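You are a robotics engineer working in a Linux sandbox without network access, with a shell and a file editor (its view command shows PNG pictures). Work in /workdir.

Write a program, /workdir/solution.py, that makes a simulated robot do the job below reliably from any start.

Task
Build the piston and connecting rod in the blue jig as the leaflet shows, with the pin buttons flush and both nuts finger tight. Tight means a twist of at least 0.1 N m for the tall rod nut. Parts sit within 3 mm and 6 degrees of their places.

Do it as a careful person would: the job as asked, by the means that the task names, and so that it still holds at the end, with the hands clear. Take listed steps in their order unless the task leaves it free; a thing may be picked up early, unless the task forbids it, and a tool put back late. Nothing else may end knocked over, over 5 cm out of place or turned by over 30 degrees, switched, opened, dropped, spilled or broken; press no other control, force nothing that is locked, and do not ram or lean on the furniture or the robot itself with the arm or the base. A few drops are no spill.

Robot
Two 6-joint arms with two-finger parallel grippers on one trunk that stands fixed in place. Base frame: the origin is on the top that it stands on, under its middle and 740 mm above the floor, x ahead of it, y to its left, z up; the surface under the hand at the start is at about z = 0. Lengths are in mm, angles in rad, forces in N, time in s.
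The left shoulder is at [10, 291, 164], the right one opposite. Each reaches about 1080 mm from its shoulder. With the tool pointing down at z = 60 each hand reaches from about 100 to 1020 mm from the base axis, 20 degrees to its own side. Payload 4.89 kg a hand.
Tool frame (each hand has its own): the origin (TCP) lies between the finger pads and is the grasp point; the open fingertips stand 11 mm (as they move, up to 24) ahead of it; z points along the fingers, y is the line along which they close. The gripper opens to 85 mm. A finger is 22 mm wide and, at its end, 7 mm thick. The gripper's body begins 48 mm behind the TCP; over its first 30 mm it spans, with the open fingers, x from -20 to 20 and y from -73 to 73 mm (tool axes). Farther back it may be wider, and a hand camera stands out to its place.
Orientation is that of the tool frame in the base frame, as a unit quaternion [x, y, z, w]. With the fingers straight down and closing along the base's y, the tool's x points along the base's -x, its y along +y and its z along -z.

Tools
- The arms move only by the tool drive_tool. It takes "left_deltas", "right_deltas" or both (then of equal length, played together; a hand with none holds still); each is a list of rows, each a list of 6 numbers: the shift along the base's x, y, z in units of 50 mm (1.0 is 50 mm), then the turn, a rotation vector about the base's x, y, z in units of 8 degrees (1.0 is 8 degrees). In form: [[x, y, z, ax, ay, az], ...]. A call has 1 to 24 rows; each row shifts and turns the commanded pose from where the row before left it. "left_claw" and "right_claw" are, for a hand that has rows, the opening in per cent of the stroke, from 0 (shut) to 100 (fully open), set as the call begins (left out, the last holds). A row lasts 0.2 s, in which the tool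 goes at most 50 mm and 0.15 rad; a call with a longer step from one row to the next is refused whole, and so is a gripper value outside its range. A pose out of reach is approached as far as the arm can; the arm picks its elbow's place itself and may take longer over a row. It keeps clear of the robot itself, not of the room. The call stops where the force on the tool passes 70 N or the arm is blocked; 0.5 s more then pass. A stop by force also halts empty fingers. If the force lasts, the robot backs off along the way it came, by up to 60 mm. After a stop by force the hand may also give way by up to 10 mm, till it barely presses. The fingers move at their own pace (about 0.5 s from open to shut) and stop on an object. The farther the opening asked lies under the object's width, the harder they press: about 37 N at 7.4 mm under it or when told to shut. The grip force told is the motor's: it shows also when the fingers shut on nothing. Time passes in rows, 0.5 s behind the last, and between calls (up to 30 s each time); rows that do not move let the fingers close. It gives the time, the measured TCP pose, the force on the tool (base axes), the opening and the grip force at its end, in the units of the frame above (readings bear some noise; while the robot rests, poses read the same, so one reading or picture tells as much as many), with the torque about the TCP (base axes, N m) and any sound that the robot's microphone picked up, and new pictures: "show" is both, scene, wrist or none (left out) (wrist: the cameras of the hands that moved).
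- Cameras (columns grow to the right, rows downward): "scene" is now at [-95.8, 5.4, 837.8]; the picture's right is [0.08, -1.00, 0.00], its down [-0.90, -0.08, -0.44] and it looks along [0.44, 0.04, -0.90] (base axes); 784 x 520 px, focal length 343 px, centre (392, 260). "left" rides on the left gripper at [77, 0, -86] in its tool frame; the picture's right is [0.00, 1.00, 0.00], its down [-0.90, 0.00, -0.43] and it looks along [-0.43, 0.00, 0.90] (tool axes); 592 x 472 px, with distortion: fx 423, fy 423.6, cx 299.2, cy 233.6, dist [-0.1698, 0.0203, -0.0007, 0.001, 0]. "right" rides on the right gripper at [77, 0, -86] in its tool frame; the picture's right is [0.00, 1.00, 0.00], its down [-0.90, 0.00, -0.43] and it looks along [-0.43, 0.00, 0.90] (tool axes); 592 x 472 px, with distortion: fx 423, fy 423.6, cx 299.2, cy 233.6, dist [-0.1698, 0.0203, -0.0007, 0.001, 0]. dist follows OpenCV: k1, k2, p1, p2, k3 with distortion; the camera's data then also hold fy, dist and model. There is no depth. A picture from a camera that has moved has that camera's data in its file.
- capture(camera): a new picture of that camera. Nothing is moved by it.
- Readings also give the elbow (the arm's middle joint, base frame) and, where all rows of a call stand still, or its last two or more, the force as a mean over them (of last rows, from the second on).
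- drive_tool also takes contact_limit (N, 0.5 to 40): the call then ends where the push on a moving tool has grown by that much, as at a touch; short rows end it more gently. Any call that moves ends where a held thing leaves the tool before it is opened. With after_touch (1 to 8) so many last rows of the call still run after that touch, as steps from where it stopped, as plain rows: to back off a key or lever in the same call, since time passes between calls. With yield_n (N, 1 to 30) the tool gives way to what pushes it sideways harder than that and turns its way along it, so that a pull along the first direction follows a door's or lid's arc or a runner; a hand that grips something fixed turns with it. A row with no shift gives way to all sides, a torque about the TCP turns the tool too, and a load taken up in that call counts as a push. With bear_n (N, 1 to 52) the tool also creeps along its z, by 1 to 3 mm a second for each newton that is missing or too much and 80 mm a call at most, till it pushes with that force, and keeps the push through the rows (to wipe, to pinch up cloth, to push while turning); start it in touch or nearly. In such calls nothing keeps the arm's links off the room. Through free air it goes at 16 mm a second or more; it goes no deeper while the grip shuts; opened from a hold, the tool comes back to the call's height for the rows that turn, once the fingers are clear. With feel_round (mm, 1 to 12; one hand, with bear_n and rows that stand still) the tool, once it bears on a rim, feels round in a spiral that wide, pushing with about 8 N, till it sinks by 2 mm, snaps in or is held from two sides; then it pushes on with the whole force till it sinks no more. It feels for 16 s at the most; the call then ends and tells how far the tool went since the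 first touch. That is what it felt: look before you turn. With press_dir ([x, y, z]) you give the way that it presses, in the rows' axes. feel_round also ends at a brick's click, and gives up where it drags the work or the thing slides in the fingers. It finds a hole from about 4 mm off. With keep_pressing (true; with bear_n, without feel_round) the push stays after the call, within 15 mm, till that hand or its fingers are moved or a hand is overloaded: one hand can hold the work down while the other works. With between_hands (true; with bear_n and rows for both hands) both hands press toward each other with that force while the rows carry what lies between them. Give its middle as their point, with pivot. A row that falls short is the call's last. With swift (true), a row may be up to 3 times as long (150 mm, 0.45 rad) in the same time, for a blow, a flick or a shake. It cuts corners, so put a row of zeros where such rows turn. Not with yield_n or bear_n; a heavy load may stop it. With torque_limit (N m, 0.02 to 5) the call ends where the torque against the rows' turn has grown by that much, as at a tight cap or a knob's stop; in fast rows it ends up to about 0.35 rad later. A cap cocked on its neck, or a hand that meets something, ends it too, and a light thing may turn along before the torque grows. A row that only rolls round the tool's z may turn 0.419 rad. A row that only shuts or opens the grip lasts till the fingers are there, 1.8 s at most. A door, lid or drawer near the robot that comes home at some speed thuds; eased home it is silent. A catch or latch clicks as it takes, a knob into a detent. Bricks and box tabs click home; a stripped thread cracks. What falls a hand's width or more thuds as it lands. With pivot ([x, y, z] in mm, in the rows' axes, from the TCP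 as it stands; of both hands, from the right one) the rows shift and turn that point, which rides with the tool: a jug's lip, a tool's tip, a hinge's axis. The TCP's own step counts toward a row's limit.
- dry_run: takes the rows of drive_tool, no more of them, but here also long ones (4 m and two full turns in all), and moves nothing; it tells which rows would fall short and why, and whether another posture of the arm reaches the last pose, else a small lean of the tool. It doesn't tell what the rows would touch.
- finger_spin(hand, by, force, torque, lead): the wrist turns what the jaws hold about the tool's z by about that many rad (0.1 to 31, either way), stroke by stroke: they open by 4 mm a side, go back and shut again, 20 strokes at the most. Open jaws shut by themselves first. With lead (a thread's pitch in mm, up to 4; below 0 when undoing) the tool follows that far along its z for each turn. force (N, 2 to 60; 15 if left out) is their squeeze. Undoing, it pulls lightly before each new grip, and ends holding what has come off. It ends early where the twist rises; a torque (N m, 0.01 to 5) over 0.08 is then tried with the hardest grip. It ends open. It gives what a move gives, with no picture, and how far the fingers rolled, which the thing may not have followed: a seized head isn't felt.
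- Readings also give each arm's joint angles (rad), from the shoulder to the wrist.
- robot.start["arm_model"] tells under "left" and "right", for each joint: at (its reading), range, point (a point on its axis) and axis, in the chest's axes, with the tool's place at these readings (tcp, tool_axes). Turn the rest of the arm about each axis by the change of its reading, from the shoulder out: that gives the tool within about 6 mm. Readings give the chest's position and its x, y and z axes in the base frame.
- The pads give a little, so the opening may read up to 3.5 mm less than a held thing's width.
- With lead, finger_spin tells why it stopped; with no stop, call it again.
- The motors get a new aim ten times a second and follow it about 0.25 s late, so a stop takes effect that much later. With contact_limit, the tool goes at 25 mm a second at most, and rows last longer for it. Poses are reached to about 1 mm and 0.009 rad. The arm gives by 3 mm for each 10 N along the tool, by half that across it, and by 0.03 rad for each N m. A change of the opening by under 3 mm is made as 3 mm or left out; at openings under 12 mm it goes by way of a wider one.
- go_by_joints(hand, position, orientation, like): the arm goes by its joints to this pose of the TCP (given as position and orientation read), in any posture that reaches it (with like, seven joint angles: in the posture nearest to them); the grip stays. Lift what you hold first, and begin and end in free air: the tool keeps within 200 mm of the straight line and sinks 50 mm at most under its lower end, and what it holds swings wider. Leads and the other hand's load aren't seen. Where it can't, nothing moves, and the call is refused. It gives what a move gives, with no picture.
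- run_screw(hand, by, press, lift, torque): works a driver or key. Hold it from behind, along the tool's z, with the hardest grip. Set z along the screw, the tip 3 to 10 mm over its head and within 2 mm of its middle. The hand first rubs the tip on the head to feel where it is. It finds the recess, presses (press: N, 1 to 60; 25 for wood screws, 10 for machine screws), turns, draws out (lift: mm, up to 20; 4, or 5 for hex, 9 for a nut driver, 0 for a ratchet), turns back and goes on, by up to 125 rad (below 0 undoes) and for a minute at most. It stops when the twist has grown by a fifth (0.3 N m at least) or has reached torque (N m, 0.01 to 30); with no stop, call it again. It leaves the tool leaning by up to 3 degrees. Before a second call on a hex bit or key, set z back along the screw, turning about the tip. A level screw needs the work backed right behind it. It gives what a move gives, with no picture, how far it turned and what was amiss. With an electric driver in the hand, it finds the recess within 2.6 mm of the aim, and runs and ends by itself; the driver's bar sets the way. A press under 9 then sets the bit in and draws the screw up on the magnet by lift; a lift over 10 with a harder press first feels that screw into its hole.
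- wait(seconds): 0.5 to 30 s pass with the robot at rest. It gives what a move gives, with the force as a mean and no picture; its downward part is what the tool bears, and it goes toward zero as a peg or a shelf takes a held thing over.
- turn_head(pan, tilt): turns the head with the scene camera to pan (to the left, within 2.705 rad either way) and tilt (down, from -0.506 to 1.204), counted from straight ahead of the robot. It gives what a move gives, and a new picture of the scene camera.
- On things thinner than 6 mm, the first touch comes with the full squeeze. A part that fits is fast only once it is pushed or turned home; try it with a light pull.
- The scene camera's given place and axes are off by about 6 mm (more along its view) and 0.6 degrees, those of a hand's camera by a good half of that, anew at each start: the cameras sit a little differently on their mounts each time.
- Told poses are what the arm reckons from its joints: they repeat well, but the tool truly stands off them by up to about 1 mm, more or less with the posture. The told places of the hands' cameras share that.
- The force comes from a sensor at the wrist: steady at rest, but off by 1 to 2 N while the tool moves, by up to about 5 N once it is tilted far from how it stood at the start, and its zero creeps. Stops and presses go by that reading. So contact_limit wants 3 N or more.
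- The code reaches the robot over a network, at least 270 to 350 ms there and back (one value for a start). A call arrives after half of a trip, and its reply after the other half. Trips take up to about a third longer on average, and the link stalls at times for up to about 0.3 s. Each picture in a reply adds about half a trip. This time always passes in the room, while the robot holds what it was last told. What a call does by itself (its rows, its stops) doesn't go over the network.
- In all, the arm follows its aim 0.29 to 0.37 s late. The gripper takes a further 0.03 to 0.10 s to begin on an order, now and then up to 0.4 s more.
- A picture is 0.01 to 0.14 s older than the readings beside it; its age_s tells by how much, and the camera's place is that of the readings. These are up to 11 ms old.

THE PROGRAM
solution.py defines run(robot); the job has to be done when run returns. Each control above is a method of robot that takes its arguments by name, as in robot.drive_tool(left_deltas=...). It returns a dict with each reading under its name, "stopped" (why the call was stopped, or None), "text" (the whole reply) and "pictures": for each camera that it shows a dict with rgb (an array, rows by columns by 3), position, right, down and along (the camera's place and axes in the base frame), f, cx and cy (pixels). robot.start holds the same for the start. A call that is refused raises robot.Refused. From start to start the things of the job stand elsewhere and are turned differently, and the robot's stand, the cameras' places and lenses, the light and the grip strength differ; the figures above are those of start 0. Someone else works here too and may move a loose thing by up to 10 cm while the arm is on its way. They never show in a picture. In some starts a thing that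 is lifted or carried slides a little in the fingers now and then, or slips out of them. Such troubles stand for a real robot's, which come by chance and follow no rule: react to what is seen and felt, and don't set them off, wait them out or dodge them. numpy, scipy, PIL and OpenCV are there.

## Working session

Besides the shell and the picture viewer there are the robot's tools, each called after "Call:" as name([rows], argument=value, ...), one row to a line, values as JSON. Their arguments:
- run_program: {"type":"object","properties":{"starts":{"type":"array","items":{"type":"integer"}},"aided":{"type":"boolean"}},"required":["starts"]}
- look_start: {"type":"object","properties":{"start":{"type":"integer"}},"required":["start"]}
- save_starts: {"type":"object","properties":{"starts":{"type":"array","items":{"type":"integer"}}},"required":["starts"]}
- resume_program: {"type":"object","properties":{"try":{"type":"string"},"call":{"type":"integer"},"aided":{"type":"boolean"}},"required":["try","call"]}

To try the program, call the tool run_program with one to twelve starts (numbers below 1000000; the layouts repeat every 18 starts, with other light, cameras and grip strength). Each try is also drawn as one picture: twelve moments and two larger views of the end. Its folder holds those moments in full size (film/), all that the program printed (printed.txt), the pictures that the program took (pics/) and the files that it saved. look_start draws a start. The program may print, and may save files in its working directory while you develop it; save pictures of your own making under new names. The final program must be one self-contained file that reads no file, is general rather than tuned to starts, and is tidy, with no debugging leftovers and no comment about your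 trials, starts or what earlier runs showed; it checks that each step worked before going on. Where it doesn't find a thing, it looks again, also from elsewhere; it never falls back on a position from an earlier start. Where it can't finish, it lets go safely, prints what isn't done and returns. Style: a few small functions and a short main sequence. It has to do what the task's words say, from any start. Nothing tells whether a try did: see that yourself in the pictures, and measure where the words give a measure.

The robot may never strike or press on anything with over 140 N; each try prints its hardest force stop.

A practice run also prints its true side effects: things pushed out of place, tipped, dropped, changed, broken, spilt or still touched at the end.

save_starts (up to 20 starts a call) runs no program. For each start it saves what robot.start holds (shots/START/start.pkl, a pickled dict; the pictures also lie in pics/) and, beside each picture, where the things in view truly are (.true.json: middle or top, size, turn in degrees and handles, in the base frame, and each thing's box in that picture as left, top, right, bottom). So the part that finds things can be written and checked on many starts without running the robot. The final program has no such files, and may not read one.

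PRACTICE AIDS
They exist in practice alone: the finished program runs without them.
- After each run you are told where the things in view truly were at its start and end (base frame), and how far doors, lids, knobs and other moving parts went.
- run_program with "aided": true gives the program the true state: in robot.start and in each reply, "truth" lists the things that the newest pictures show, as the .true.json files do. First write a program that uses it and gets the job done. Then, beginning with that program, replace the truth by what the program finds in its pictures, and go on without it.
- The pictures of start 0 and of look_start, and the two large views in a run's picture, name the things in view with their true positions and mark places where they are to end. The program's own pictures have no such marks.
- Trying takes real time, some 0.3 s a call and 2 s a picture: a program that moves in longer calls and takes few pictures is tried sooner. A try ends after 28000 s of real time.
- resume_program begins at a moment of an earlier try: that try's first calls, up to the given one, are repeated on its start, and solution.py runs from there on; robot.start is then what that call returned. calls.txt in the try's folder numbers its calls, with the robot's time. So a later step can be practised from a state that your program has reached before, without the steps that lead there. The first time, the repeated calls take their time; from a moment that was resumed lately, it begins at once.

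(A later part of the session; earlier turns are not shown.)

```bash
cd /workdir && cat src/30_vision.py src/35_search.py; cat work/exp11.py; cat src/build.sh; ls runs | tail -20
```

```text
# ---------------------------------------------------------------- pictures

class View:
    """A picture with its camera; `blind` holds triangles of what stands before the scene."""

    def __init__(self, picture):
        u, _, vt = np.linalg.svd(np.array([picture["right"], picture["down"], picture["along"]]).T)
        self.pose = self.told = frame(picture["position"], u @ vt)
        self.focus = np.array([picture["f"], picture.get("fy", picture["f"])])
        self.centre = np.array([picture["cx"], picture["cy"]]) - 0.5
        self.lens = np.array(picture.get("dist", np.zeros(5)), float)
        self.image = cv2.GaussianBlur(np.asarray(picture["rgb"], np.float32), (0, 0), 0.7)
        self.blind, self.field = np.zeros((0, 3, 3)), None

    @property
    def eye(self):
        return self.pose[:3, 3]

    def project(self, points):
        q = (points - self.eye) @ self.pose[:3, :3]
        x = q[..., :2] / np.maximum(q[..., 2:], 1.0)
        r2 = np.minimum((x * x).sum(-1, keepdims=True), 2.0)
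        k1, k2, skew = self.lens[0], self.lens[1], self.lens[[3, 2]]
        return (x * (1 + k1 * r2 + k2 * r2 * r2 + 2 * (x @ skew)[..., None]) + r2 * skew) * self.focus + self.centre

    def on_level(self, pixels, z):
        """The points at height z that these pixels look at."""
        flat = (np.asarray(pixels, float).reshape(-1, 1, 2) - self.centre) / self.focus
        flat = cv2.undistortPointsIter(flat, np.eye(3), self.lens, None, None, (3, 20, 1e-8))[:, 0]
        rays = np.c_[flat, np.ones(len(flat))] @ self.pose[:3, :3].T
        return self.eye + rays * (z - self.eye[2]) / np.minimum(rays[:, 2:], -0.05)

    def frames(self, points, margin=3):
        pixels = self.project(points)
        inside = (pixels > margin) & (pixels < np.array(self.image.shape[1::-1]) - 1 - margin)
        return inside.all(-1) & ((points - self.eye) @ self.pose[:3, 2] > 20)

    def sample(self, pixels):
        pixels = pixels.astype(np.float32)
        return cv2.remap(self.image, pixels[..., 0], pixels[..., 1], cv2.INTER_LINEAR,
                         borderMode=cv2.BORDER_REPLICATE)


def hidden(eye, points, triangles):
    """Which of the points lie behind one of the triangles."""
    a, b, c = (triangles - eye).astype(np.float32).transpose(1, 0, 2)
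    rays = (points - eye - 0.6 * unit(points - eye)).astype(np.float32)
    volume = (np.cross(a, b) * c).sum(1)
    solid = abs(volume) > 1e-2
    u, v, w = (rays @ (np.cross(p, q)[solid] / volume[solid, None]).T for p, q in ((a, b), (b, c), (c, a)))
    return ((np.minimum(np.minimum(u, v), w) > 0) & (u + v + w > 1)).any(1)


def outline(view, solid, cover=Shape(), gap=3.0):
    """Points on the edges of a solid that the view shows, `gap` pixels apart, and their directions."""
    a, b, n1, n2 = solid.edges.transpose(1, 0, 2)
    front1, front2 = ((view.eye - a) * n1).sum(1) > 0, ((view.eye - a) * n2).sum(1) > 0
    shown = np.where(solid.sharp, front1 | front2, front1 != front2)
    a, b = a[shown], b[shown]
    length = np.clip(norm(view.project(a) - view.project(b), axis=1), 1e-6, 700)
    ends = np.r_[0, np.cumsum(length)]
    marks = np.arange(gap / 2, ends[-1], gap)
    edge = np.searchsorted(ends, marks) - 1
    points = a[edge] + (b - a)[edge] * ((marks - ends[edge]) / length[edge])[:, None]
    keep = view.frames(points)
    keep[keep] = ~hidden(view.eye, points[keep], np.r_[solid.triangles, cover.triangles, view.blind])
    return points[keep], unit(b - a)[edge[keep]]


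def across(view, points, directions):
    """The pixels of points on edges, and the edges' normals in the picture."""
    pixels = view.project(points)
    return pixels, unit(view.project(points + 0.2 * directions) - pixels)[:, ::-1] * (1, -1)


def edge_offsets(view, pixels, normals, reach):
    """How far along each normal the likeliest edge in the picture lies, and how clear it is (0 to 1)."""
    span = np.arange(-reach - 1.5, reach + 1.51, 0.5)
    line = pixels[:, None] + normals[:, None] * span[:, None]
    profile = sum(view.sample(line + normals[:, None, ::-1] * (k, -k)) for k in (-1.5, 0, 1.5)) / 3
    slope = norm(profile[:, 2:] - profile[:, :-2], axis=2)
    low, mid, high, span = slope[:, :-2], slope[:, 1:-1], slope[:, 2:], span[2:-2]
    merit = (mid >= low) * (mid > high) * np.sqrt(mid) * np.exp(-0.5 * (span / (0.6 * reach)) ** 2)
    best = np.arange(len(pixels)), merit.argmax(1)
    low, mid, high = low[best], mid[best], high[best]
    offsets = span[best[1]] + np.clip(0.25 * (low - high) / np.minimum(low + high - 2 * mid, -1e-6), -0.5, 0.5)
    return offsets, np.clip((mid - 2) / 8, 0, 1) * (merit[best] > 0)


def edge_support(view, points, directions, shifts):
    """For each of the shifts, how many of these edge points it lays on edges in the picture."""
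    if len(points) == 0:
        return np.zeros(len(shifts))
    normals = 2 * across(view, points, directions)[1]
    pixels = view.project(points + shifts[:, None])
    return np.clip(norm(view.sample(pixels + normals) - view.sample(pixels - normals), axis=2) / 20, 0, 1).sum(1)


def slid(shape, pose, views, cover, axes, span):
    """The pose, shifted along two axes to where the shape fits best."""
    shifts = np.mgrid[-span:span:21j, -span:span:21j].reshape(2, -1).T @ axes
    support = sum(edge_support(view, *outline(view, shape.at(pose), cover, 5), shifts) for view in views)
    return shift(*shifts[np.argmax((support + 1) * (1 - 0.1 * norm(shifts, axis=1) / span))]) @ pose


def edge_equations(view, points, directions, pivot, reach):
    """For a twist about `pivot`: how it moves edge points in the picture, how far they should go, and weights."""
    if len(points) < 3:
        return np.zeros((0, 6)), np.zeros(0), np.zeros(0)
    pixels, normals = across(view, points, directions)
    local = apply(inv(pivot), points)
    slopes = [((view.project(apply(pivot @ twist(0.01 * e), local)) - pixels) * normals).sum(1) / 0.01
              for e in np.eye(6)]
    return (np.array(slopes).T,) + edge_offsets(view, pixels, normals, reach)


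def solve_robustly(slopes, offsets, weights, reach, spread, so_far):
    """The step that best closes the offsets, heeding outliers little and the total's expected spread."""
    stiffness = 1 / np.maximum(spread, 1e-4) ** 2
    step = np.zeros(len(spread))
    for _ in range(6):
        w = 0.3 * weights / (1 + ((offsets - slopes @ step) / (0.3 * reach)) ** 2) ** 2
        step = np.linalg.solve(slopes.T @ (slopes * w[:, None]) + np.diag(stiffness),
                               slopes.T @ (w * offsets) - stiffness * so_far)
    return step


def fit(shape, pose, views, spread, cover=Shape(), reaches=(5, 4, 3, 2, 2), pivot=np.eye(4)):
    """Moves a shape onto the edges in the views; `spread` is how far each twist about `pivot` may go.

    Gives the pose and the share of the shape's edges that the views bear out."""
    total = np.zeros(6)
    for reach in reaches:
        solid = shape.at(pose)
        rows = [edge_equations(view, *outline(view, solid, cover), pose @ pivot, reach) for view in views]
        slopes, offsets, weights = (np.concatenate(part) for part in zip(*rows))
        if len(offsets) < 10:
            return pose, 0.0
        step = solve_robustly(slopes, offsets, weights, reach, np.array(spread, float), total)
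        pose, total = pose @ pivot @ twist(step) @ inv(pivot), total + step
    return pose, weights[abs(offsets - slopes @ step) < 1].sum() / (len(weights) + 10)


def refit(shape, pose, views, spread, cover, pivot, axes, span):
    """Fits a shape where it is expected, unless it fits clearly better after a shift along the two axes."""
    here, there = (fit(shape, start, views, spread, cover, pivot=pivot)
                   for start in (pose, slid(shape, pose, views, cover, axes, span)))
    return there if there[1] > here[1] + 0.05 else here


# ---------------------------------------------------------------- finding things

UPRIGHT, ON_END, OVERTURNED = np.eye(4), turn("x", 90), turn("x", 180)

# The ways in which a thing can rest, each with the turn about z after which it looks the same.
RESTS = {
    "jig": [(UPRIGHT, 180)], "rack": [(UPRIGHT, 180)],
    "pin board": [(UPRIGHT, 360)], "bearing board": [(UPRIGHT, 360)],
    "piston": [(UPRIGHT, 180), (OVERTURNED, 1), (ON_END, 360), (turn("y", 90), 360)],
    "rod": [(turn("x", 89), 360)],
    "pin": [(UPRIGHT, 180), (ON_END, 1)],
    "button": [(ON_END, 1), (turn("x", -14), 360)],
    "shell": [(UPRIGHT, 180), (OVERTURNED, 180), (ON_END, 360)],
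    "gauge": [(UPRIGHT, 180), (ON_END, 1)],
    "cap": [(UPRIGHT, 180), (OVERTURNED, 180), (ON_END, 360)],
    "nut": [(UPRIGHT, 60), (OVERTURNED, 1), (turn("x", 98), 360)],
}
FLAT, LEANING, LEVEL = (5, 5, 1, 0.01, 0.01, 8), (5, 5, 4, 8, 8, 8), np.eye(3)[:2]
FIXTURES = ("jig", "leaflet", "rack", "pin board", "bearing board")
FEET = sum((lathe([(radius, 0), (radius, 100)]).at(shift(x, y)) for x, y, radius in
            ((0, 0, 50), (60, 420, 95), (60, -420, 95))), Shape())
BENCH = np.array([[-330.0, -560.0], [760.0, 560.0]])


def middle(shape):
    return (shape.triangles.min((0, 1)) + shape.triangles.max((0, 1))) / 2


def resting(shape, attitude):
    """The pose of a shape that lies in this attitude on z = 0, with its middle over the origin."""
    points = apply(attitude, shape.triangles.reshape(-1, 3))
    return shift(*-(points.min(0) + points.max(0))[:2] / 2, -points[:, 2].min()) @ attitude


def edge_field(view):
    """A view's edges on a map of the table round the camera's foot: doubled direction times clarity; sight."""
    coarse = np.mgrid[-395:396:10, -395:396:10, 0:1].T[0] * view.eye[2] / 300 + view.eye * (1, 1, 0)
    points = coarse.reshape(-1, 3)
    seen = (view.frames(points) & ~hidden(view.eye, points, view.blind)).reshape(80, 80, 1)
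    fine = cv2.resize(np.dstack([view.project(coarse), seen]).astype(np.float32), (800, 800))
    picture, seen = view.sample(fine[..., :2]), fine[..., 2] > 0.95
    gx, gy = (cv2.Sobel(picture, cv2.CV_32F, *axis, scale=1 / 8) for axis in ((1, 0), (0, 1)))
    cosine, sine = (gx * gx - gy * gy).sum(2), (2 * gx * gy).sum(2)
    power = np.hypot(cosine, sine) + 1e-6
    clarity = np.clip((np.sqrt(power) - 2) / 7, 0, 1) * seen / power
    return (127 * np.dstack([cosine * clarity, sine * clarity, seen])).astype(np.int8)


def height_map(solid):
    """Gives a function that tells how high the solid stands over points of the table."""
    top = np.zeros((np.ptp(BENCH, axis=0)[::-1] / 2).astype(int), np.float32)
    for corners in solid.triangles[np.argsort(solid.triangles[..., 2].max(1))]:
        cv2.fillConvexPoly(top, np.round((corners[:, :2] - BENCH[0]) / 2).astype(np.int32), corners[:, 2].max())

    def height_at(points):
        cells = np.clip(np.round((points[..., :2] - BENCH[0]) / 2).astype(int), 0, np.array(top.shape[::-1]) - 1)
        return top[cells[..., 1], cells[..., 0]]
    return height_at


class Chart:
    """A grid over a part of the table, on which the edges of all views are laid at any level."""

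    def __init__(self, views, corners, cell):
        self.origin, self.cell = corners[0], cell
        self.size = tuple(int(n) for n in (corners[1] - corners[0]) / cell)
        self.fields, self.levels = [], {}
        for view in views:
            view.field = edge_field(view) if view.field is None else view.field
            side = int(800 / max(300 * cell / view.eye[2], 1))
            field = cv2.resize(view.field.astype(np.float32) / 127, (side, side), interpolation=cv2.INTER_AREA)
            field = cv2.GaussianBlur(field, (0, 0), 0.4 if side == 800 else 0.7)
            field[..., :2] /= np.maximum(np.hypot(field[..., :1], field[..., 1:2]), min(side / 640, 1))
            self.fields.append((view.eye, field))

    def edges_at(self, z):
        if z not in self.levels:
            total = np.zeros(self.size[::-1] + (3,), np.float32)
            for eye, field in self.fields:
                scale = len(field) * 0.375 / max(eye[2] - z, 1)
                onto = np.c_[np.eye(2) * scale * self.cell, (self.origin - eye[:2]) * scale + (len(field) - 1) / 2]
                total += cv2.warpAffine(field, onto, self.size, flags=cv2.INTER_LINEAR | cv2.WARP_INVERSE_MAP)
            self.levels[z] = [np.pad(total[..., k] / (total[..., 2] + 0.4), 40) for k in (0, 1)]
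        return self.levels[z]

    def match(self, points, directions):
        """How well edges at these points are borne out, with the origin over each cell."""
        score = np.zeros(self.size[::-1], np.float32)
        for point, angle in zip(points, 2 * np.arctan2(directions[:, 1], directions[:, 0])):
            x, y = np.round(point[:2] / self.cell).astype(int) + 40
            level = round(point[2] / (2 * self.cell)) * 2 * self.cell
            for edges, share in zip(self.edges_at(level), (-np.cos(angle), -np.sin(angle))):
                cv2.scaleAdd(edges[y:y + self.size[1], x:x + self.size[0]], share / len(points), score, score)
        return score


def top_view(solid, cell):
    """Points on the level edges that a solid shows from above, and their directions."""
    above = View(dict(rgb=np.zeros((200, 200)), position=(0, 0, 3000), right=(1, 0, 0), down=(0, -1, 0),
                      along=(0, 0, -1), f=3000 / cell, cx=100, cy=100))
    points, directions = outline(above, solid, gap=1.2)
    level = np.flatnonzero(abs(directions[:, 2]) < 0.5)
    level = level[::1 + len(level) // 70]
    return points[level], directions[level]


def likely_poses(shape, rests, floors, views, ground, corners):
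    """The poses at which a resting shape fits the views' edges best, where the ground leaves room for it.

    Each comes with a handicap, which is for lying in an unusual way."""
    radius = norm(np.ptp(shape.triangles, axis=(0, 1))[:2]) / 2
    chart = Chart(views, corners, np.clip(radius / 20, 1.5, 6))
    top, found = ground(chart.origin + chart.cell * np.indices(chart.size).T), []
    for (attitude, period), floor in product(rests, floors):
        room = cv2.erode(abs(top - floor), np.ones((3, 3))) < 4
        if not room.any():
            continue
        rest, handicap = shift(z=floor) @ resting(shape, attitude), 0.1 * (attitude is not rests[0][0])
        points, directions = top_view(shape.at(rest), chart.cell)
        turns = [turn("z", yaw) for yaw in np.arange(0, period, np.degrees(1.8 * chart.cell / radius))]
        best, which = np.zeros_like(top), np.zeros(top.shape, int)
        for index, turned in enumerate(turns):
            score = chart.match(apply(turned, points), apply(turned, directions))
            which[score > best], best = index, np.maximum(best, score)
        best *= room
        for _ in range(5):
            _, score, _, cell = cv2.minMaxLoc(best)
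            place = shift(*chart.origin + chart.cell * np.array(cell)) @ turns[which[cell[::-1]]]
            found.append((score - handicap / 2, place @ rest, handicap))
            cv2.circle(best, cell, 6, 0, -1)
    return [entry[1:] for entry in sorted(found, key=lambda entry: -entry[0])[:8] if entry[0] > 0.05]


def level_pivot(shape, pose):
    """The base's axes at the middle of a shape, in the shape's frame."""
    return frame(middle(shape), pose[:3, :3].T)


def fit_resting(shape, pose, views, cover, may_lean, span=6):
    """Fits a shape without tilting it, unless a lean fits clearly better."""
    pose, pivot = slid(shape, pose, views, cover, LEVEL, span), level_pivot(shape, pose)
    flat = fit(shape, pose, views, FLAT, cover, pivot=pivot)
    leaning = fit(shape, flat[0], views, LEANING, cover, (6, 5, 4, 3, 2, 2), pivot) if may_lean else flat
    return leaning if leaning[1] > flat[1] + 0.07 else flat


def locate(name, shape, views, cover, corners=BENCH, haunts=(), refuted=()):
    """Where in the views a thing rests, among the things in `cover`, and how well it fits there.

    It may rest on the table, on a board or at one of its haunts, but not at a refuted place."""
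    loose, ground = kind_of(name) not in FIXTURES, height_map(cover + FEET)

    def tried(pose, handicap, free=True):
        place = apply(pose, middle(shape))
        near = sorted((view for view in views if view.frames(place)), key=lambda view: norm(view.eye - place))[:5]
        pose, quality = fit_resting(shape, pose, near, cover, loose, 6 if loose else 16) if near else (pose, 0)
        afloat = apply(pose, shape.triangles)[..., 2].min() - ground(place)
        pose = shift(z=-afloat) @ pose if free and abs(afloat) < 2.5 else pose
        points = skin_at(name, pose)
        sunk = free and np.mean(np.maximum(points[:, 2], 0) < ground(points) - 3) > 0.15
        return 0 if sunk or any(norm(place - other) < 10 for other in refuted) else quality - handicap, pose, handicap, free

    guesses = likely_poses(shape, RESTS[kind_of(name)], (0, 11) if loose else (0,), views, ground, corners)
    found = [tried(*guess) for guess in guesses] + [tried(pose, 0, False) for pose in haunts]
    for _, pose, *rest in sorted(found, key=lambda entry: -entry[0])[:2]:
        pivot = level_pivot(shape, pose)
        found += [tried(pose @ pivot @ turn("z", yaw) @ inv(pivot), *rest) for yaw in (-10, 0, 10, 180)]
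    quality, pose = max(found, key=lambda entry: entry[0], default=(0, np.eye(4)))[:2]
    return pose, quality


def shows_brass(view, button):
    """Whether a close view is yellow where it should have a button's face."""
    face = apply(button, np.mgrid[-3:4, 0:1, -3:4].reshape(3, -1).T)
    red, green, blue = view.sample(view.project(face)[None])[0].T + 4
    note("brass", np.median(np.minimum(red, green) * green / (red * blue)))  # dev
    return view.frames(face).all() and np.median(np.minimum(red, green) * green / (red * blue)) > 1.4


def locate_leaflet(view):
    """The pose at which the leaflet's face is best seen as a white sheet on a darker ground."""
    def border(margin):
        u, v = 210 + margin, 153 + margin
        corners = np.array([(-u, -v), (u, -v), (u, v), (-u, v)])
        y, up = np.linspace(corners, np.roll(corners, 1, 0), 8, endpoint=False).reshape(-1, 2).T
        return np.c_[0.5 * up - 20, y, 0.866 * up + 132]

    places = np.mgrid[120:720:12, -300:300:12, 0:1].reshape(3, -1).T
    best = np.eye(4), 0.0
    for yaw in np.r_[-30:31:3, 150:211:3]:
        inside, outside = (view.sample(view.project(apply(turn("z", yaw), border(margin) + places[:, None]))).min(2)
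                           for margin in (-8, 14))
        score = np.clip((inside - outside) / 40, -1, 1).mean(1)
        if score.max() > best[1]:
            best = turn("z", yaw) @ shift(*places[score.argmax()]), score.max()
    return best[0]


def pad_edges(view):
    """Points on those edges of the finger pads that their own camera sees best, and their directions."""
    ends = np.array([(11, 6.5, -34), (11, 6.5, -4), (11, 1.4, -35), (11, 1.4, -4), (-11, 0, -34), (-11, 0, -4),
                     (11, 1.5, -3.7), (11, 6.5, -3.7), (11, 2, -37.6), (11, 6.5, -37.6), (-8, 0, 0), (8, 0, 0)])
    ends += (0, view.opening / 2, tip_reach(view.opening))
    ends = apply(view.tool, np.r_[ends, ends * (1, -1, 1)])
    return np.linspace(ends[::2], ends[1::2], 8).reshape(-1, 3), np.tile(unit(ends[1::2] - ends[::2]), (8, 1))


def calibrate(views, jig):
    """How a hand's camera sits off its told place, from its pads and the jig. Gives that and the jig's pose."""
    shifts = np.mgrid[-9:9:0.8, -9:9:0.8, -16:16:0.8].reshape(3, -1).T
    support = sum(edge_support(view, *pad_edges(view), shifts @ view.told[:3, :3].T) for view in views[:3])
    total, spread = np.r_[-shifts[support.argmax()], np.zeros(7)], np.array([4, 4, 4, 0.4, 0.4, 0.4, 20, 20, 3, 10])
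    for view in views:
        view.pose = view.told @ twist(total[:6])
    jig = slid(SHAPES["jig"], jig, views, Shape(), LEVEL, 15)
    for reach in (6, 5, 4, 3, 2, 2):
        rows = []
        for view in views:
            view.pose = view.told @ twist(total[:6])
            edges = outline(view, SHAPES["jig"].at(jig))
            slopes, offsets, weights = edge_equations(view, *edges, view.pose, reach)
            rows.append((np.c_[-slopes, edge_equations(view, *edges, jig, reach)[0][:, [0, 1, 2, 5]]], offsets, weights))
            slopes, offsets, weights = edge_equations(view, *pad_edges(view), view.pose, min(reach, 4))
            rows.append((np.c_[-slopes, np.zeros((len(slopes), 4))], offsets, weights))
        step = solve_robustly(*(np.concatenate(part) for part in zip(*rows)), reach, spread, total)
        total, jig = total + step, jig @ shift(*step[6:9]) @ turn("z", step[9])
    return twist(total[:6]), jig

def truths(cell, reply):
    J = inv(cell.things["jig"]); out = []
    for t in reply.get("truth") or []:
        if t["name"] in ("new piston", "gudgeon pin", "pin button") and "centre" in t:
            c = apply(J, t["centre"])
            if abs(c[0]) < 30 and abs(c[1]) < 80:
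                out.append("%s(%.1f %.1f %.1f t%s)" % (t["name"][-6:], *c, t["tilt"]))
    return " ".join(out)

def run(robot):
    cell = Cell(robot); resumed(cell, [0] * 12)
    near, far = arm_beside(cell, -1), arm_beside(cell, 1)
    goal = goal_of(cell, "first button")
    press(cell, 1)
    arm = take(cell, "first button", [goal], [near])
    goal = next(placings(cell, arm, [goal]))
    end0 = goal.pose @ arm.grip
    travel(cell, arm, frame(goal.way) @ end0, then=[end0])
    view = cell.look(arm)
    end0 = sighted(cell, view, goal.guides, shape_of(arm.holds).at(view.tool @ inv(arm.grip))) @ end0
    way = unit(goal.way); J = cell.things["jig"][:3, :3]
    for dx, dz in ((0, 0), (0, 1.2), (0, -1.2), (1.5, 0), (-1.5, 0), (0, 2.4), (0, -2.4), (2, 2), (0, 0)):
        end = frame(J @ (dx, 0, dz)) @ end0
        arm.exit = frame(goal.way) @ end
        arm.settle(arm.exit)
        arm.glide([frame(12 * way) @ end], 5, contact_limit=6)
        stop = arm.glide([frame(-6 * way) @ end], 2, contact_limit=6)
        print((dx, dz), "push", fmt(J.T @ step_between(end, arm.pose)[:3]), fmt(J.T @ arm.reading[arm.side + "_force"]), bool(stop), truths(cell, robot.capture(camera=arm.side)))
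        t0 = arm.reading["t"]
        arm.drive([arm.aim] * 2, bear_n=8, feel_round=3, press_dir=(-way).tolist())
        print("     feel", fmt(J.T @ step_between(end, arm.pose)[:3]), fmt(J.T @ arm.reading[arm.side + "_force"]), "%.0fs" % (arm.reading["t"] - t0), (arm.reading["stopped"] or "")[25:70], truths(cell, robot.capture(camera=arm.side)))
        arm.back_off()
        print("     out ", arm.width, truths(cell, robot.capture(camera=arm.side)))
#!/bin/sh
# usage: build.sh dev [state.pkl to resume from] | final
cd /workdir/src
if [ "$1" = final ]; then cat [1-9]*.py | grep -v '# dev$' > ../solution.py
else cat [1-9]*.py dev.py > ../solution.py
  [ -n "$2" ] && python3 -c "print('RESUME =', repr(open('/workdir/$2','rb').read()))" >> ../solution.py
fi
cd ..; python3 -c "import solution" && wc -l solution.py
017_start0
017_start10
017_start4
018_start4
019_start1
019_start12
019_start15
020_start19
020_start20
020_start23
020_start25
020_start26
020_start30
021_start26
022_start19
022_start20
022_start23
022_start25
022_start30
022_start4
```

```bash
cd /workdir; ls runs/022_start30; sed -n 150,185p runs/022_start30/calls.txt | cut -c1-260
```

```text
calls.txt
film
film.png
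log.txt
moves.txt
pics
printed.txt
solution.py
state08.pkl
state09.pkl
state10.pkl
state11.pkl
state12.pkl
views
150 341.5 s drive_tool
151 344.1 s drive_tool
152 346.0 s drive_tool
153 350.1 s drive_tool
154 350.5 s dry_run
155 351.8 s drive_tool
156 353.3 s drive_tool
157 358.1 s drive_tool
158 358.9 s dry_run
159 363.6 s drive_tool
160 364.0 s capture
161 365.9 s drive_tool
162 370.2 s drive_tool
163 371.6 s drive_tool
164 374.3 s drive_tool
165 375.0 s dry_run
166 376.6 s drive_tool
167 377.9 s drive_tool
168 380.9 s drive_tool
169 385.7 s drive_tool
170 388.2 s drive_tool
171 390.8 s drive_tool
172 392.2 s drive_tool
173 392.5 s capture
174 394.7 s drive_tool
175 399.2 s drive_tool
176 399.6 s dry_run
177 401.3 s drive_tool
178 402.9 s drive_tool
179 408.7 s drive_tool
180 410.2 s drive_tool
181 410.6 s capture
182 411.6 s dry_run
183 414.2 s drive_tool
184 414.6 s capture
185 416.4 s dry_run
```

```bash
cd /workdir && for s in 30 4 23 19 25 20; do echo "== $s"; grep -n -E "=====|feed|press|SETBACK|brass|take " runs/022_start$s/log.txt | sed -n '1,400p' | awk '/pin buttons/{f=1} /lower shell/{f=0} f' | head -32 | cut -c1-200; done
```

```text
== 30
70: 304.4 ===== pin buttons cpu 111.73 MB 389 20:59
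71: 322.9 press 1 5.50 [14.7 -15.1 13.5 | -115.2 115.2 22.4] -0.94 (-0.20 -4.0 0.80) False
72: 332.3 take first button left [-0.0 -7.8 17.5 | 127.3 -127.3 0.0] 28 8.50 (4.0 30.0)
76: 341.5 SETBACK the left arm did not get there (it fell short)
77: 358.1 press 1 5.50 [14.7 -15.1 13.5 | -115.2 115.2 22.4] -0.84 (0.00 -3.0 -0.30) False
81: 370.2 feed first button (0.00 0.00 0.00) -0.17 (0.40 3.0 0.40)
82: 385.7 press -1 0 [-0.0 -19.0 17.6 | -115.2 115.2 22.4] -0.80 (1.0 6.1 -0.50) False
84: 392.2 brass 0.94
86: 410.2 brass 0.97
87: 410.2 SETBACK the first button is not in its place
93: 424.4 brass 2.33
94: 442.6 take first button right [-6.1 35.5 -3.5 | 87.8 -23.5 23.5] 21.60 67 (0.00 0.00)
97: 442.6 SETBACK the first button is not where it was
103: 468.0 brass 1.08
104: 468.0 brass 1.06
109: 482.9 brass 2.66
110: 501.2 take first button right [-0.0 35.5 0.0 | 90.0 0.0 0.0] 21.60 60 (3.0 0.00)
113: 501.2 SETBACK the first button is not where it was
119: 524.9 brass 2.58
120: 542.1 take first button right [-0.0 35.5 -0.0 | 87.8 -23.5 23.5] 21.60 60 (3.2 0.00)
123: 542.1 SETBACK the first button is not where it was
129: 565.6 brass 3.02
130: 584.2 take first button right [-0.0 35.5 0.0 | 90.0 0.0 0.0] 21.60 60 (3.8 0.00)
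133: 584.2 SETBACK the first button is not where it was
139: 606.6 brass 3.08
140: 623.4 take first button right [7.0 35.5 -0.0 | -0.0 -127.3 127.3] 21.60 67 (1.2 0.00)
143: 623.4 SETBACK the first button is not where it was
149: 645.1 brass 2.86
150: 662.5 take first button right [-0.0 35.5 0.0 | 90.0 0.0 0.0] 21.60 60 (3.0 0.00)
153: 662.5 SETBACK the first button is not where it was
159: 684.2 brass 3.34
160: 704.4 take first button right [-0.0 35.5 0.0 | 90.0 0.0 0.0] 21.60 60 (3.0 0.00)
== 4
96: 428.5 ===== pin buttons cpu 130.36 MB 395 21:02
97: 449.5 press 1 5.50 [14.7 -15.1 13.5 | -115.2 115.2 22.4] -1.28 (-1.0 -3.4 0.60) False
98: 459.4 take first button left [-0.0 -7.8 17.5 | 127.3 -127.3 0.0] 28 8.50 (4.0 30.0)
105: 486.4 feed first button (0.00 0.00 0.00) 2.15 (-3.2 2.7 -0.10)
106: 489.7 feed first button (0.02 0.00 1.5) 0.85 (-3.6 3.8 -0.30)
107: 508.7 press -1 0 [-0.0 -19.0 17.6 | -115.2 115.2 22.4] -2.28 (-0.50 7.3 2.7) False
109: 515.4 brass 0.97
111: 533.9 brass 0.96
112: 533.9 SETBACK the first button is not in its place
118: 550.8 brass 1.92
119: 550.8 SETBACK the first button cannot be taken
125: 573.4 brass 1.82
126: 573.4 SETBACK the first button cannot be taken
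132: 596.7 brass 1.86
133: 596.7 SETBACK the first button cannot be taken
139: 619.7 brass 1.84
140: 619.7 SETBACK the first button cannot be taken
146: 642.5 brass 1.81
147: 642.5 SETBACK the first button cannot be taken
153: 667.1 brass 1.81
154: 667.1 SETBACK the first button cannot be taken
160: 691.2 brass 1.85
161: 691.2 SETBACK the first button cannot be taken
167: 713.8 brass 1.90
168: 713.8 SETBACK the first button cannot be taken
174: 737.4 brass 1.81
175: 737.4 SETBACK the first button cannot be taken
181: 762.1 brass 1.93
182: 762.1 SETBACK the first button cannot be taken
188: 787.2 brass 1.76
189: 787.2 SETBACK the first button cannot be taken
== 23
64: 298.3 ===== pin buttons cpu 109.97 MB 395 20:59
65: 317.2 press 1 5.50 [14.7 -15.1 13.5 | -115.2 115.2 22.4] -1.83 (-0.10 -3.3 -0.50) False
66: 325.2 take first button left [-8.7 -7.8 15.1 | -110.4 110.4 -29.6] 28 8.50 (30.2 30.0)
73: 348.8 feed first button (0.00 0.00 0.00) -1.19 (0.60 1.5 -0.50)
74: 364.3 press -1 0 [-0.0 -19.0 17.6 | -115.2 115.2 22.4] -0.10 (0.90 2.0 0.90) True
76: 370.7 brass 0.92
78: 382.9 brass 0.93
79: 382.9 SETBACK the first button is not in its place
85: 399.6 brass 1.00
86: 399.6 brass 0.95
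91: 420.0 brass 2.66
92: 438.5 press 1 5.50 [14.7 -15.1 13.5 | -115.2 115.2 22.4] -1.93 (-1.1 -4.2 0.00) False
93: 446.4 take first button left [-0.0 -12.7 19.0 | -119.3 119.3 15.7] 28 28.50 (2.0 15.0)
99: 470.3 feed first button (0.00 0.00 0.00) -1.87 (1.2 0.20 0.50)
100: 484.1 press -1 0 [-0.0 -19.0 17.6 | -115.2 115.2 22.4] -0.60 (0.90 5.8 2.0) False
102: 490.8 brass 3.31
103: 511.1 press -1 0 [-0.0 -19.0 17.6 | -115.2 115.2 22.4] -0.80 (1.0 1.4 0.50) True
104: 520.4 take second button right [8.7 -7.8 15.1 | 110.4 -110.4 -29.6] 28 8.50 (30.2 0.00)
111: 540.7 feed second button (0.00 0.00 0.00) -2.76 (-0.10 -2.0 0.50)
112: 557.0 press 1 0 [-0.0 -19.0 17.6 | -115.2 115.2 22.4] 0.08 (-0.50 -2.0 -0.30) True
114: 563.2 brass 3.42
116: 565.1 brass 2.89
== 19
83: 377.8 ===== pin buttons cpu 133.33 MB 390 21:01
86: 405.0 take first button left [11.7 -1.3 20.3 | -111.1 -119.3 46.0] 28 28.50 (31.5 29.0)
90: 415.4 SETBACK the left arm did not get there (it fell short)
95: 448.2 press 1 5.50 [14.7 -15.1 13.5 | -115.2 115.2 22.4] -1.88 (1.9 2.3 0.30) False
96: 460.2 take first button right [9.5 -12.7 16.5 | 111.1 -119.3 -46.0] 28 28.50 (0.72 15.0)
101: 476.9 SETBACK the right arm did not get there (stopped in row 4 (right hand): the held thing left the tool; the commanded pose is now the measured )
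107: 503.9 brass 1.64
108: 524.7 press 1 5.50 [14.7 -15.1 13.5 | -115.2 115.2 22.4] -1.58 (0.80 1.2 -0.50) False
109: 536.8 take first button right [-0.0 -12.7 19.0 | -119.3 119.3 15.7] 28 28.50 (3.3 15.0)
115: 562.8 feed first button (0.00 0.00 0.00) -2.64 (0.40 -2.5 -0.40)
116: 577.9 press -1 0 [-0.0 -19.0 17.6 | -115.2 115.2 22.4] -1.12 (-0.90 -4.4 1.0) False
118: 584.7 brass 2.74
119: 604.6 press -1 0 [-0.0 -19.0 17.6 | -115.2 115.2 22.4] -1.72 (-0.50 -3.2 1.1) False
120: 613.7 take second button left [-0.0 -7.8 17.5 | 127.3 -127.3 0.0] 28 8.50 (4.0 0.00)
127: 635.9 feed second button (0.00 0.00 0.00) -2.88 (0.50 0.00 -1.8)
128: 652.4 press 1 0 [-0.0 -21.2 14.8 | -110.4 110.4 29.6] -0.95 (0.60 2.0 0.30) True
130: 658.8 brass 2.83
132: 660.7 brass 1.00
134: 680.5 brass 0.96
135: 680.5 SETBACK the second button is not in its place
141: 694.4 brass 1.98
142: 710.8 press -1 0 [-0.0 -16.7 19.8 | -119.3 119.3 15.7] -1.53 (0.30 -2.3 -0.20) False
143: 719.0 take second button left [-0.0 -12.7 19.0 | -119.3 119.3 15.7] 28 28.50 (2.2 15.0)
149: 747.0 feed second button (0.00 0.00 0.00) -2.58 (0.40 1.3 -0.80)
150: 761.6 press 1 0 [-0.0 -21.2 14.8 | -110.4 110.4 29.6] -0.05 (0.10 1.5 -0.70) True
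152: 768.4 brass 2.84
154: 770.4 brass 2.89
== 25
65: 306.7 ===== pin buttons cpu 114.22 MB 397 20:59
66: 325.5 press 1 5.50 [14.7 -15.1 13.5 | -115.2 115.2 22.4] -1.91 (-2.0 -3.3 0.20) False
67: 334.1 take first button left [-8.7 -7.8 15.1 | -110.4 110.4 -29.6] 28 8.50 (30.2 30.0)
74: 359.7 feed first button (0.00 0.00 0.00) -1.14 (1.8 0.80 1.0)
75: 377.3 press -1 0 [-0.0 -19.0 17.6 | -115.2 115.2 22.4] -2.13 (-0.40 6.9 -0.50) False
77: 383.8 brass 2.73
78: 402.4 press -1 0 [-0.0 -19.0 17.6 | -115.2 115.2 22.4] -3.03 (-0.20 5.8 0.40) False
79: 410.5 take second button right [-0.0 -7.8 17.5 | 127.3 -127.3 0.0] 28 8.50 (4.0 0.00)
85: 423.6 SETBACK the second button has slid too far in the fingers
86: 444.0 press -1 0 [-0.0 -19.0 17.6 | -115.2 115.2 22.4] -2.63 (-1.1 4.1 -0.20) False
90: 455.8 feed second button (0.00 0.00 0.00) -0.73 (-0.60 -1.2 -0.30)
91: 471.4 press 1 0 [-0.0 -21.2 14.8 | -110.4 110.4 29.6] -1.24 (-2.1 -3.4 0.10) False
93: 477.9 brass 2.72
95: 479.9 brass 0.91
97: 492.2 brass 0.92
98: 492.2 SETBACK the second button is not in its place
104: 511.1 brass 1.48
105: 531.5 press -1 0 [-0.0 -19.0 17.6 | -115.2 115.2 22.4] -1.83 (-0.40 2.6 -0.40) False
106: 538.8 take second button right [-0.0 -12.7 19.0 | -119.3 119.3 15.7] 28 28.50 (3.0 15.0)
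112: 558.7 feed second button (0.00 0.00 0.00) -2.46 (-0.90 -1.0 0.70)
113: 576.6 press 1 0 [-0.0 -21.2 14.8 | -110.4 110.4 29.6] -0.34 (-1.7 -1.8 0.10) True
115: 583.0 brass 2.77
117: 584.9 brass 2.54
== 20
68: 333.0 ===== pin buttons cpu 108.53 MB 397 20:59
69: 355.0 press 1 5.50 [8.3 -16.4 17.0 | -106.0 94.2 4.6] -1.54 (-0.40 4.7 1.3) False
70: 364.3 take first button right [8.7 -7.8 15.1 | 110.4 -110.4 -29.6] 28 8.50 (30.2 0.00)
77: 387.2 feed first button (0.00 0.00 0.00) -1.18 (-0.70 -1.5 -1.1)
78: 402.4 press -1 0 [-0.0 -19.0 17.6 | -115.2 115.2 22.4] -0.41 (1.7 -2.0 -0.50) True
80: 409.1 brass 3.11
81: 428.2 press -1 0 [-0.0 -19.0 17.6 | -115.2 115.2 22.4] -1.61 (0.50 -4.6 -0.10) False
82: 437.4 take second button left [-0.0 -7.8 17.5 | 127.3 -127.3 0.0] 28 8.50 (4.0 0.00)
89: 461.3 feed second button (0.00 0.00 0.00) -2.55 (0.60 2.1 -0.10)
90: 481.1 press 1 0 [-7.4 -19.0 16.0 | -108.5 99.5 -2.8] 1.54 (1.0 2.1 0.50) True
92: 487.6 brass 2.93
94: 489.7 brass 2.27
```

```bash
cd /workdir && awk '$1>=340 && $1<=395' runs/022_start30/moves.txt | cut -c1-250; echo; awk '$1>=300 && $1<=395' runs/022_start30/log.txt | cut -c1-250
```

```text
 341.5 left n5 [240.7 267.9 53.8 | 125.5 125.0 -4.3] miss (-0.22 -6.0 0.38 0.03 -0.09 -0.00) F (0.10 0.20 0.20) w 13.9 {'contact_limit': 20} 
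 344.1 right n8 [235.4 -146.5 76.2 | -115.2 115.4 22.4] miss (-0.38 -0.66 -0.14 -0.08 0.10 -0.09) F (0.10 0.50 0.30) w 21.6 {'contact_limit': 25} 
 346.0 left n2 [240.4 267.7 109.8 | 125.6 125.0 -4.3] miss (-0.30 -0.20 -0.23 0.08 0.08 -0.00) F (-0.60 0.10 -0.10) w 13.9  
 350.1 left n16 [510.3 440.9 522.0 | -30.9 177.2 -0.4] miss (0.40 -0.25 -0.03 -0.21 -0.15 -0.19) F (-0.20 0.40 0.70) w 13.9  
 351.8 right n1 [234.9 -146.7 109.5 | -115.1 115.5 22.4] miss (-0.88 -0.86 -0.47 -0.06 0.11 -0.17) F (-0.30 0.30 -0.70) w 21.6  
 353.3 right n3 [236.1 -145.8 76.7 | -115.1 115.1 22.4] miss (0.32 0.04 0.36 0.10 -0.08 -0.04) F (-1.0 -0.40 0.50) w 21.6  
 358.1 right n19 [236.0 -111.0 76.5 | -115.1 115.1 22.2] miss (0.23 -2.2 0.16 0.10 -0.24 -0.07) F (0.00 -3.0 -0.30) w 21.6 {'contact_limit': 7} 
 363.6 left n19 [229.7 -4.2 78.9 | -110.2 -110.6 29.6] miss (-0.10 -0.22 0.03 0.04 -0.00 0.13) F (-0.50 2.4 0.40) w 13.9  
 365.9 left n1 [228.6 -4.7 78.6 | -109.9 -111.7 31.0] miss (0.21 -0.27 -0.24 0.14 0.11 -0.09) F (-0.40 2.0 -0.30) w 13.9  
 370.2 left n18 [228.4 -30.6 78.6 | -109.8 -111.8 31.0] miss (-0.01 7.8 -0.24 0.17 0.09 -0.01) F (0.40 3.0 0.40) w 13.9 {'contact_limit': 7} stopped in row 17 (left hand): the force on the tool changed by as much as was asked; the commanded pose now 
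 371.6 left n1 [228.4 -30.6 78.5 | -109.8 -111.8 31.0] miss (0.00 0.00 -0.10 0.00 0.00 0.00) F (0.40 1.8 0.60) w 22.1  
 374.3 left n9 [248.5 -29.1 114.4 | -109.8 -111.8 31.0] miss (0.06 0.50 1.2 0.00 0.00 0.00) F (-0.60 1.3 -0.20) w 22.1 {'contact_limit': 25} 
 376.6 left n3 [248.0 -28.8 230.8 | -110.1 -112.2 30.9] miss (-0.44 0.80 0.77 -0.21 -0.41 0.14) F (-0.30 2.2 0.20) w 22.1  
 377.9 left n1 [248.1 -28.9 230.5 | -110.0 -111.9 31.0] miss (-0.12 0.30 0.09 -0.05 0.05 -0.03) F (-0.20 2.0 0.20) w 6.5  
 380.9 left n10 [220.9 9.2 81.1 | 115.0 115.2 -22.7] miss (-0.16 -0.00 0.55 -0.27 0.10 0.04) F (-0.50 1.0 0.30) w 6.5  
 385.7 left n19 [220.5 -25.6 80.5 | 115.4 115.4 -22.1] miss (-0.57 2.2 -0.05 0.30 0.00 -0.02) F (1.0 6.1 -0.50) w 6.5 {'contact_limit': 7} 
 388.2 left n8 [221.3 9.6 80.6 | 115.0 115.4 -22.6] miss (0.24 0.40 0.05 -0.09 0.11 0.12) F (-0.50 0.90 0.30) w 6.5 {'contact_limit': 25} 
 390.8 right n8 [236.1 -148.3 76.0 | -115.1 115.1 22.4] miss (0.32 -2.5 -0.34 0.18 -0.16 -0.06) F (0.40 0.10 0.10) w 21.6 {'contact_limit': 25} 
 392.2 left n1 [221.2 9.5 80.5 | 115.1 115.3 -22.4] miss (0.14 0.30 -0.05 0.00 0.02 0.06) F (-0.50 0.70 0.20) w 40.4  
 394.7 left n1 [220.7 9.6 110.2 | 115.0 115.4 -22.6] miss (-0.43 0.25 0.17 -0.09 0.10 0.09) F (-0.80 1.0 -0.20) w 40.4  

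 301.8 press -1 5.50 [14.7 -16.4 11.9 | -110.4 110.4 29.6] -1.10 (-0.70 6.1 1.1) False
 304.4 ===== pin buttons cpu 111.73 MB 389 20:59
 322.9 press 1 5.50 [14.7 -15.1 13.5 | -115.2 115.2 22.4] -0.94 (-0.20 -4.0 0.80) False
 332.3 take first button left [-0.0 -7.8 17.5 | 127.3 -127.3 0.0] 28 8.50 (4.0 30.0)
 332.3 pic 27 left
 332.3 confirm pin board [0.6 1.5 0.2 | -0.0 0.0 -0.0] 0.78
 332.3 confirm first button [-0.1 -0.0 0.0 | -0.0 -0.0 -0.2] 0.72
 341.5 SETBACK the left arm did not get there (it fell short)
 358.1 press 1 5.50 [14.7 -15.1 13.5 | -115.2 115.2 22.4] -0.84 (0.00 -3.0 -0.30) False
 363.6 pic 28 left TRUE-belief (1.7 1.5 -0.94) tilt 86 yaw -5.00
 363.6 in hand first button (0.00 -0.08 -0.04 1.1 0.00 -0.43) -> (-0.05 0.03 -0.22) 0.43
 363.6 sighted piston [0.8 0.9 0.1 | -0.0 0.0 0.8] 0.67
 370.2 feed first button (0.00 0.00 0.00) -0.17 (0.40 3.0 0.40)
 385.7 press -1 0 [-0.0 -19.0 17.6 | -115.2 115.2 22.4] -0.80 (1.0 6.1 -0.50) False
 392.2 pic 29 left piston -0 t0 on pin -0 t5 button -160 t180 button 166 t94
 392.2 brass 0.94
```

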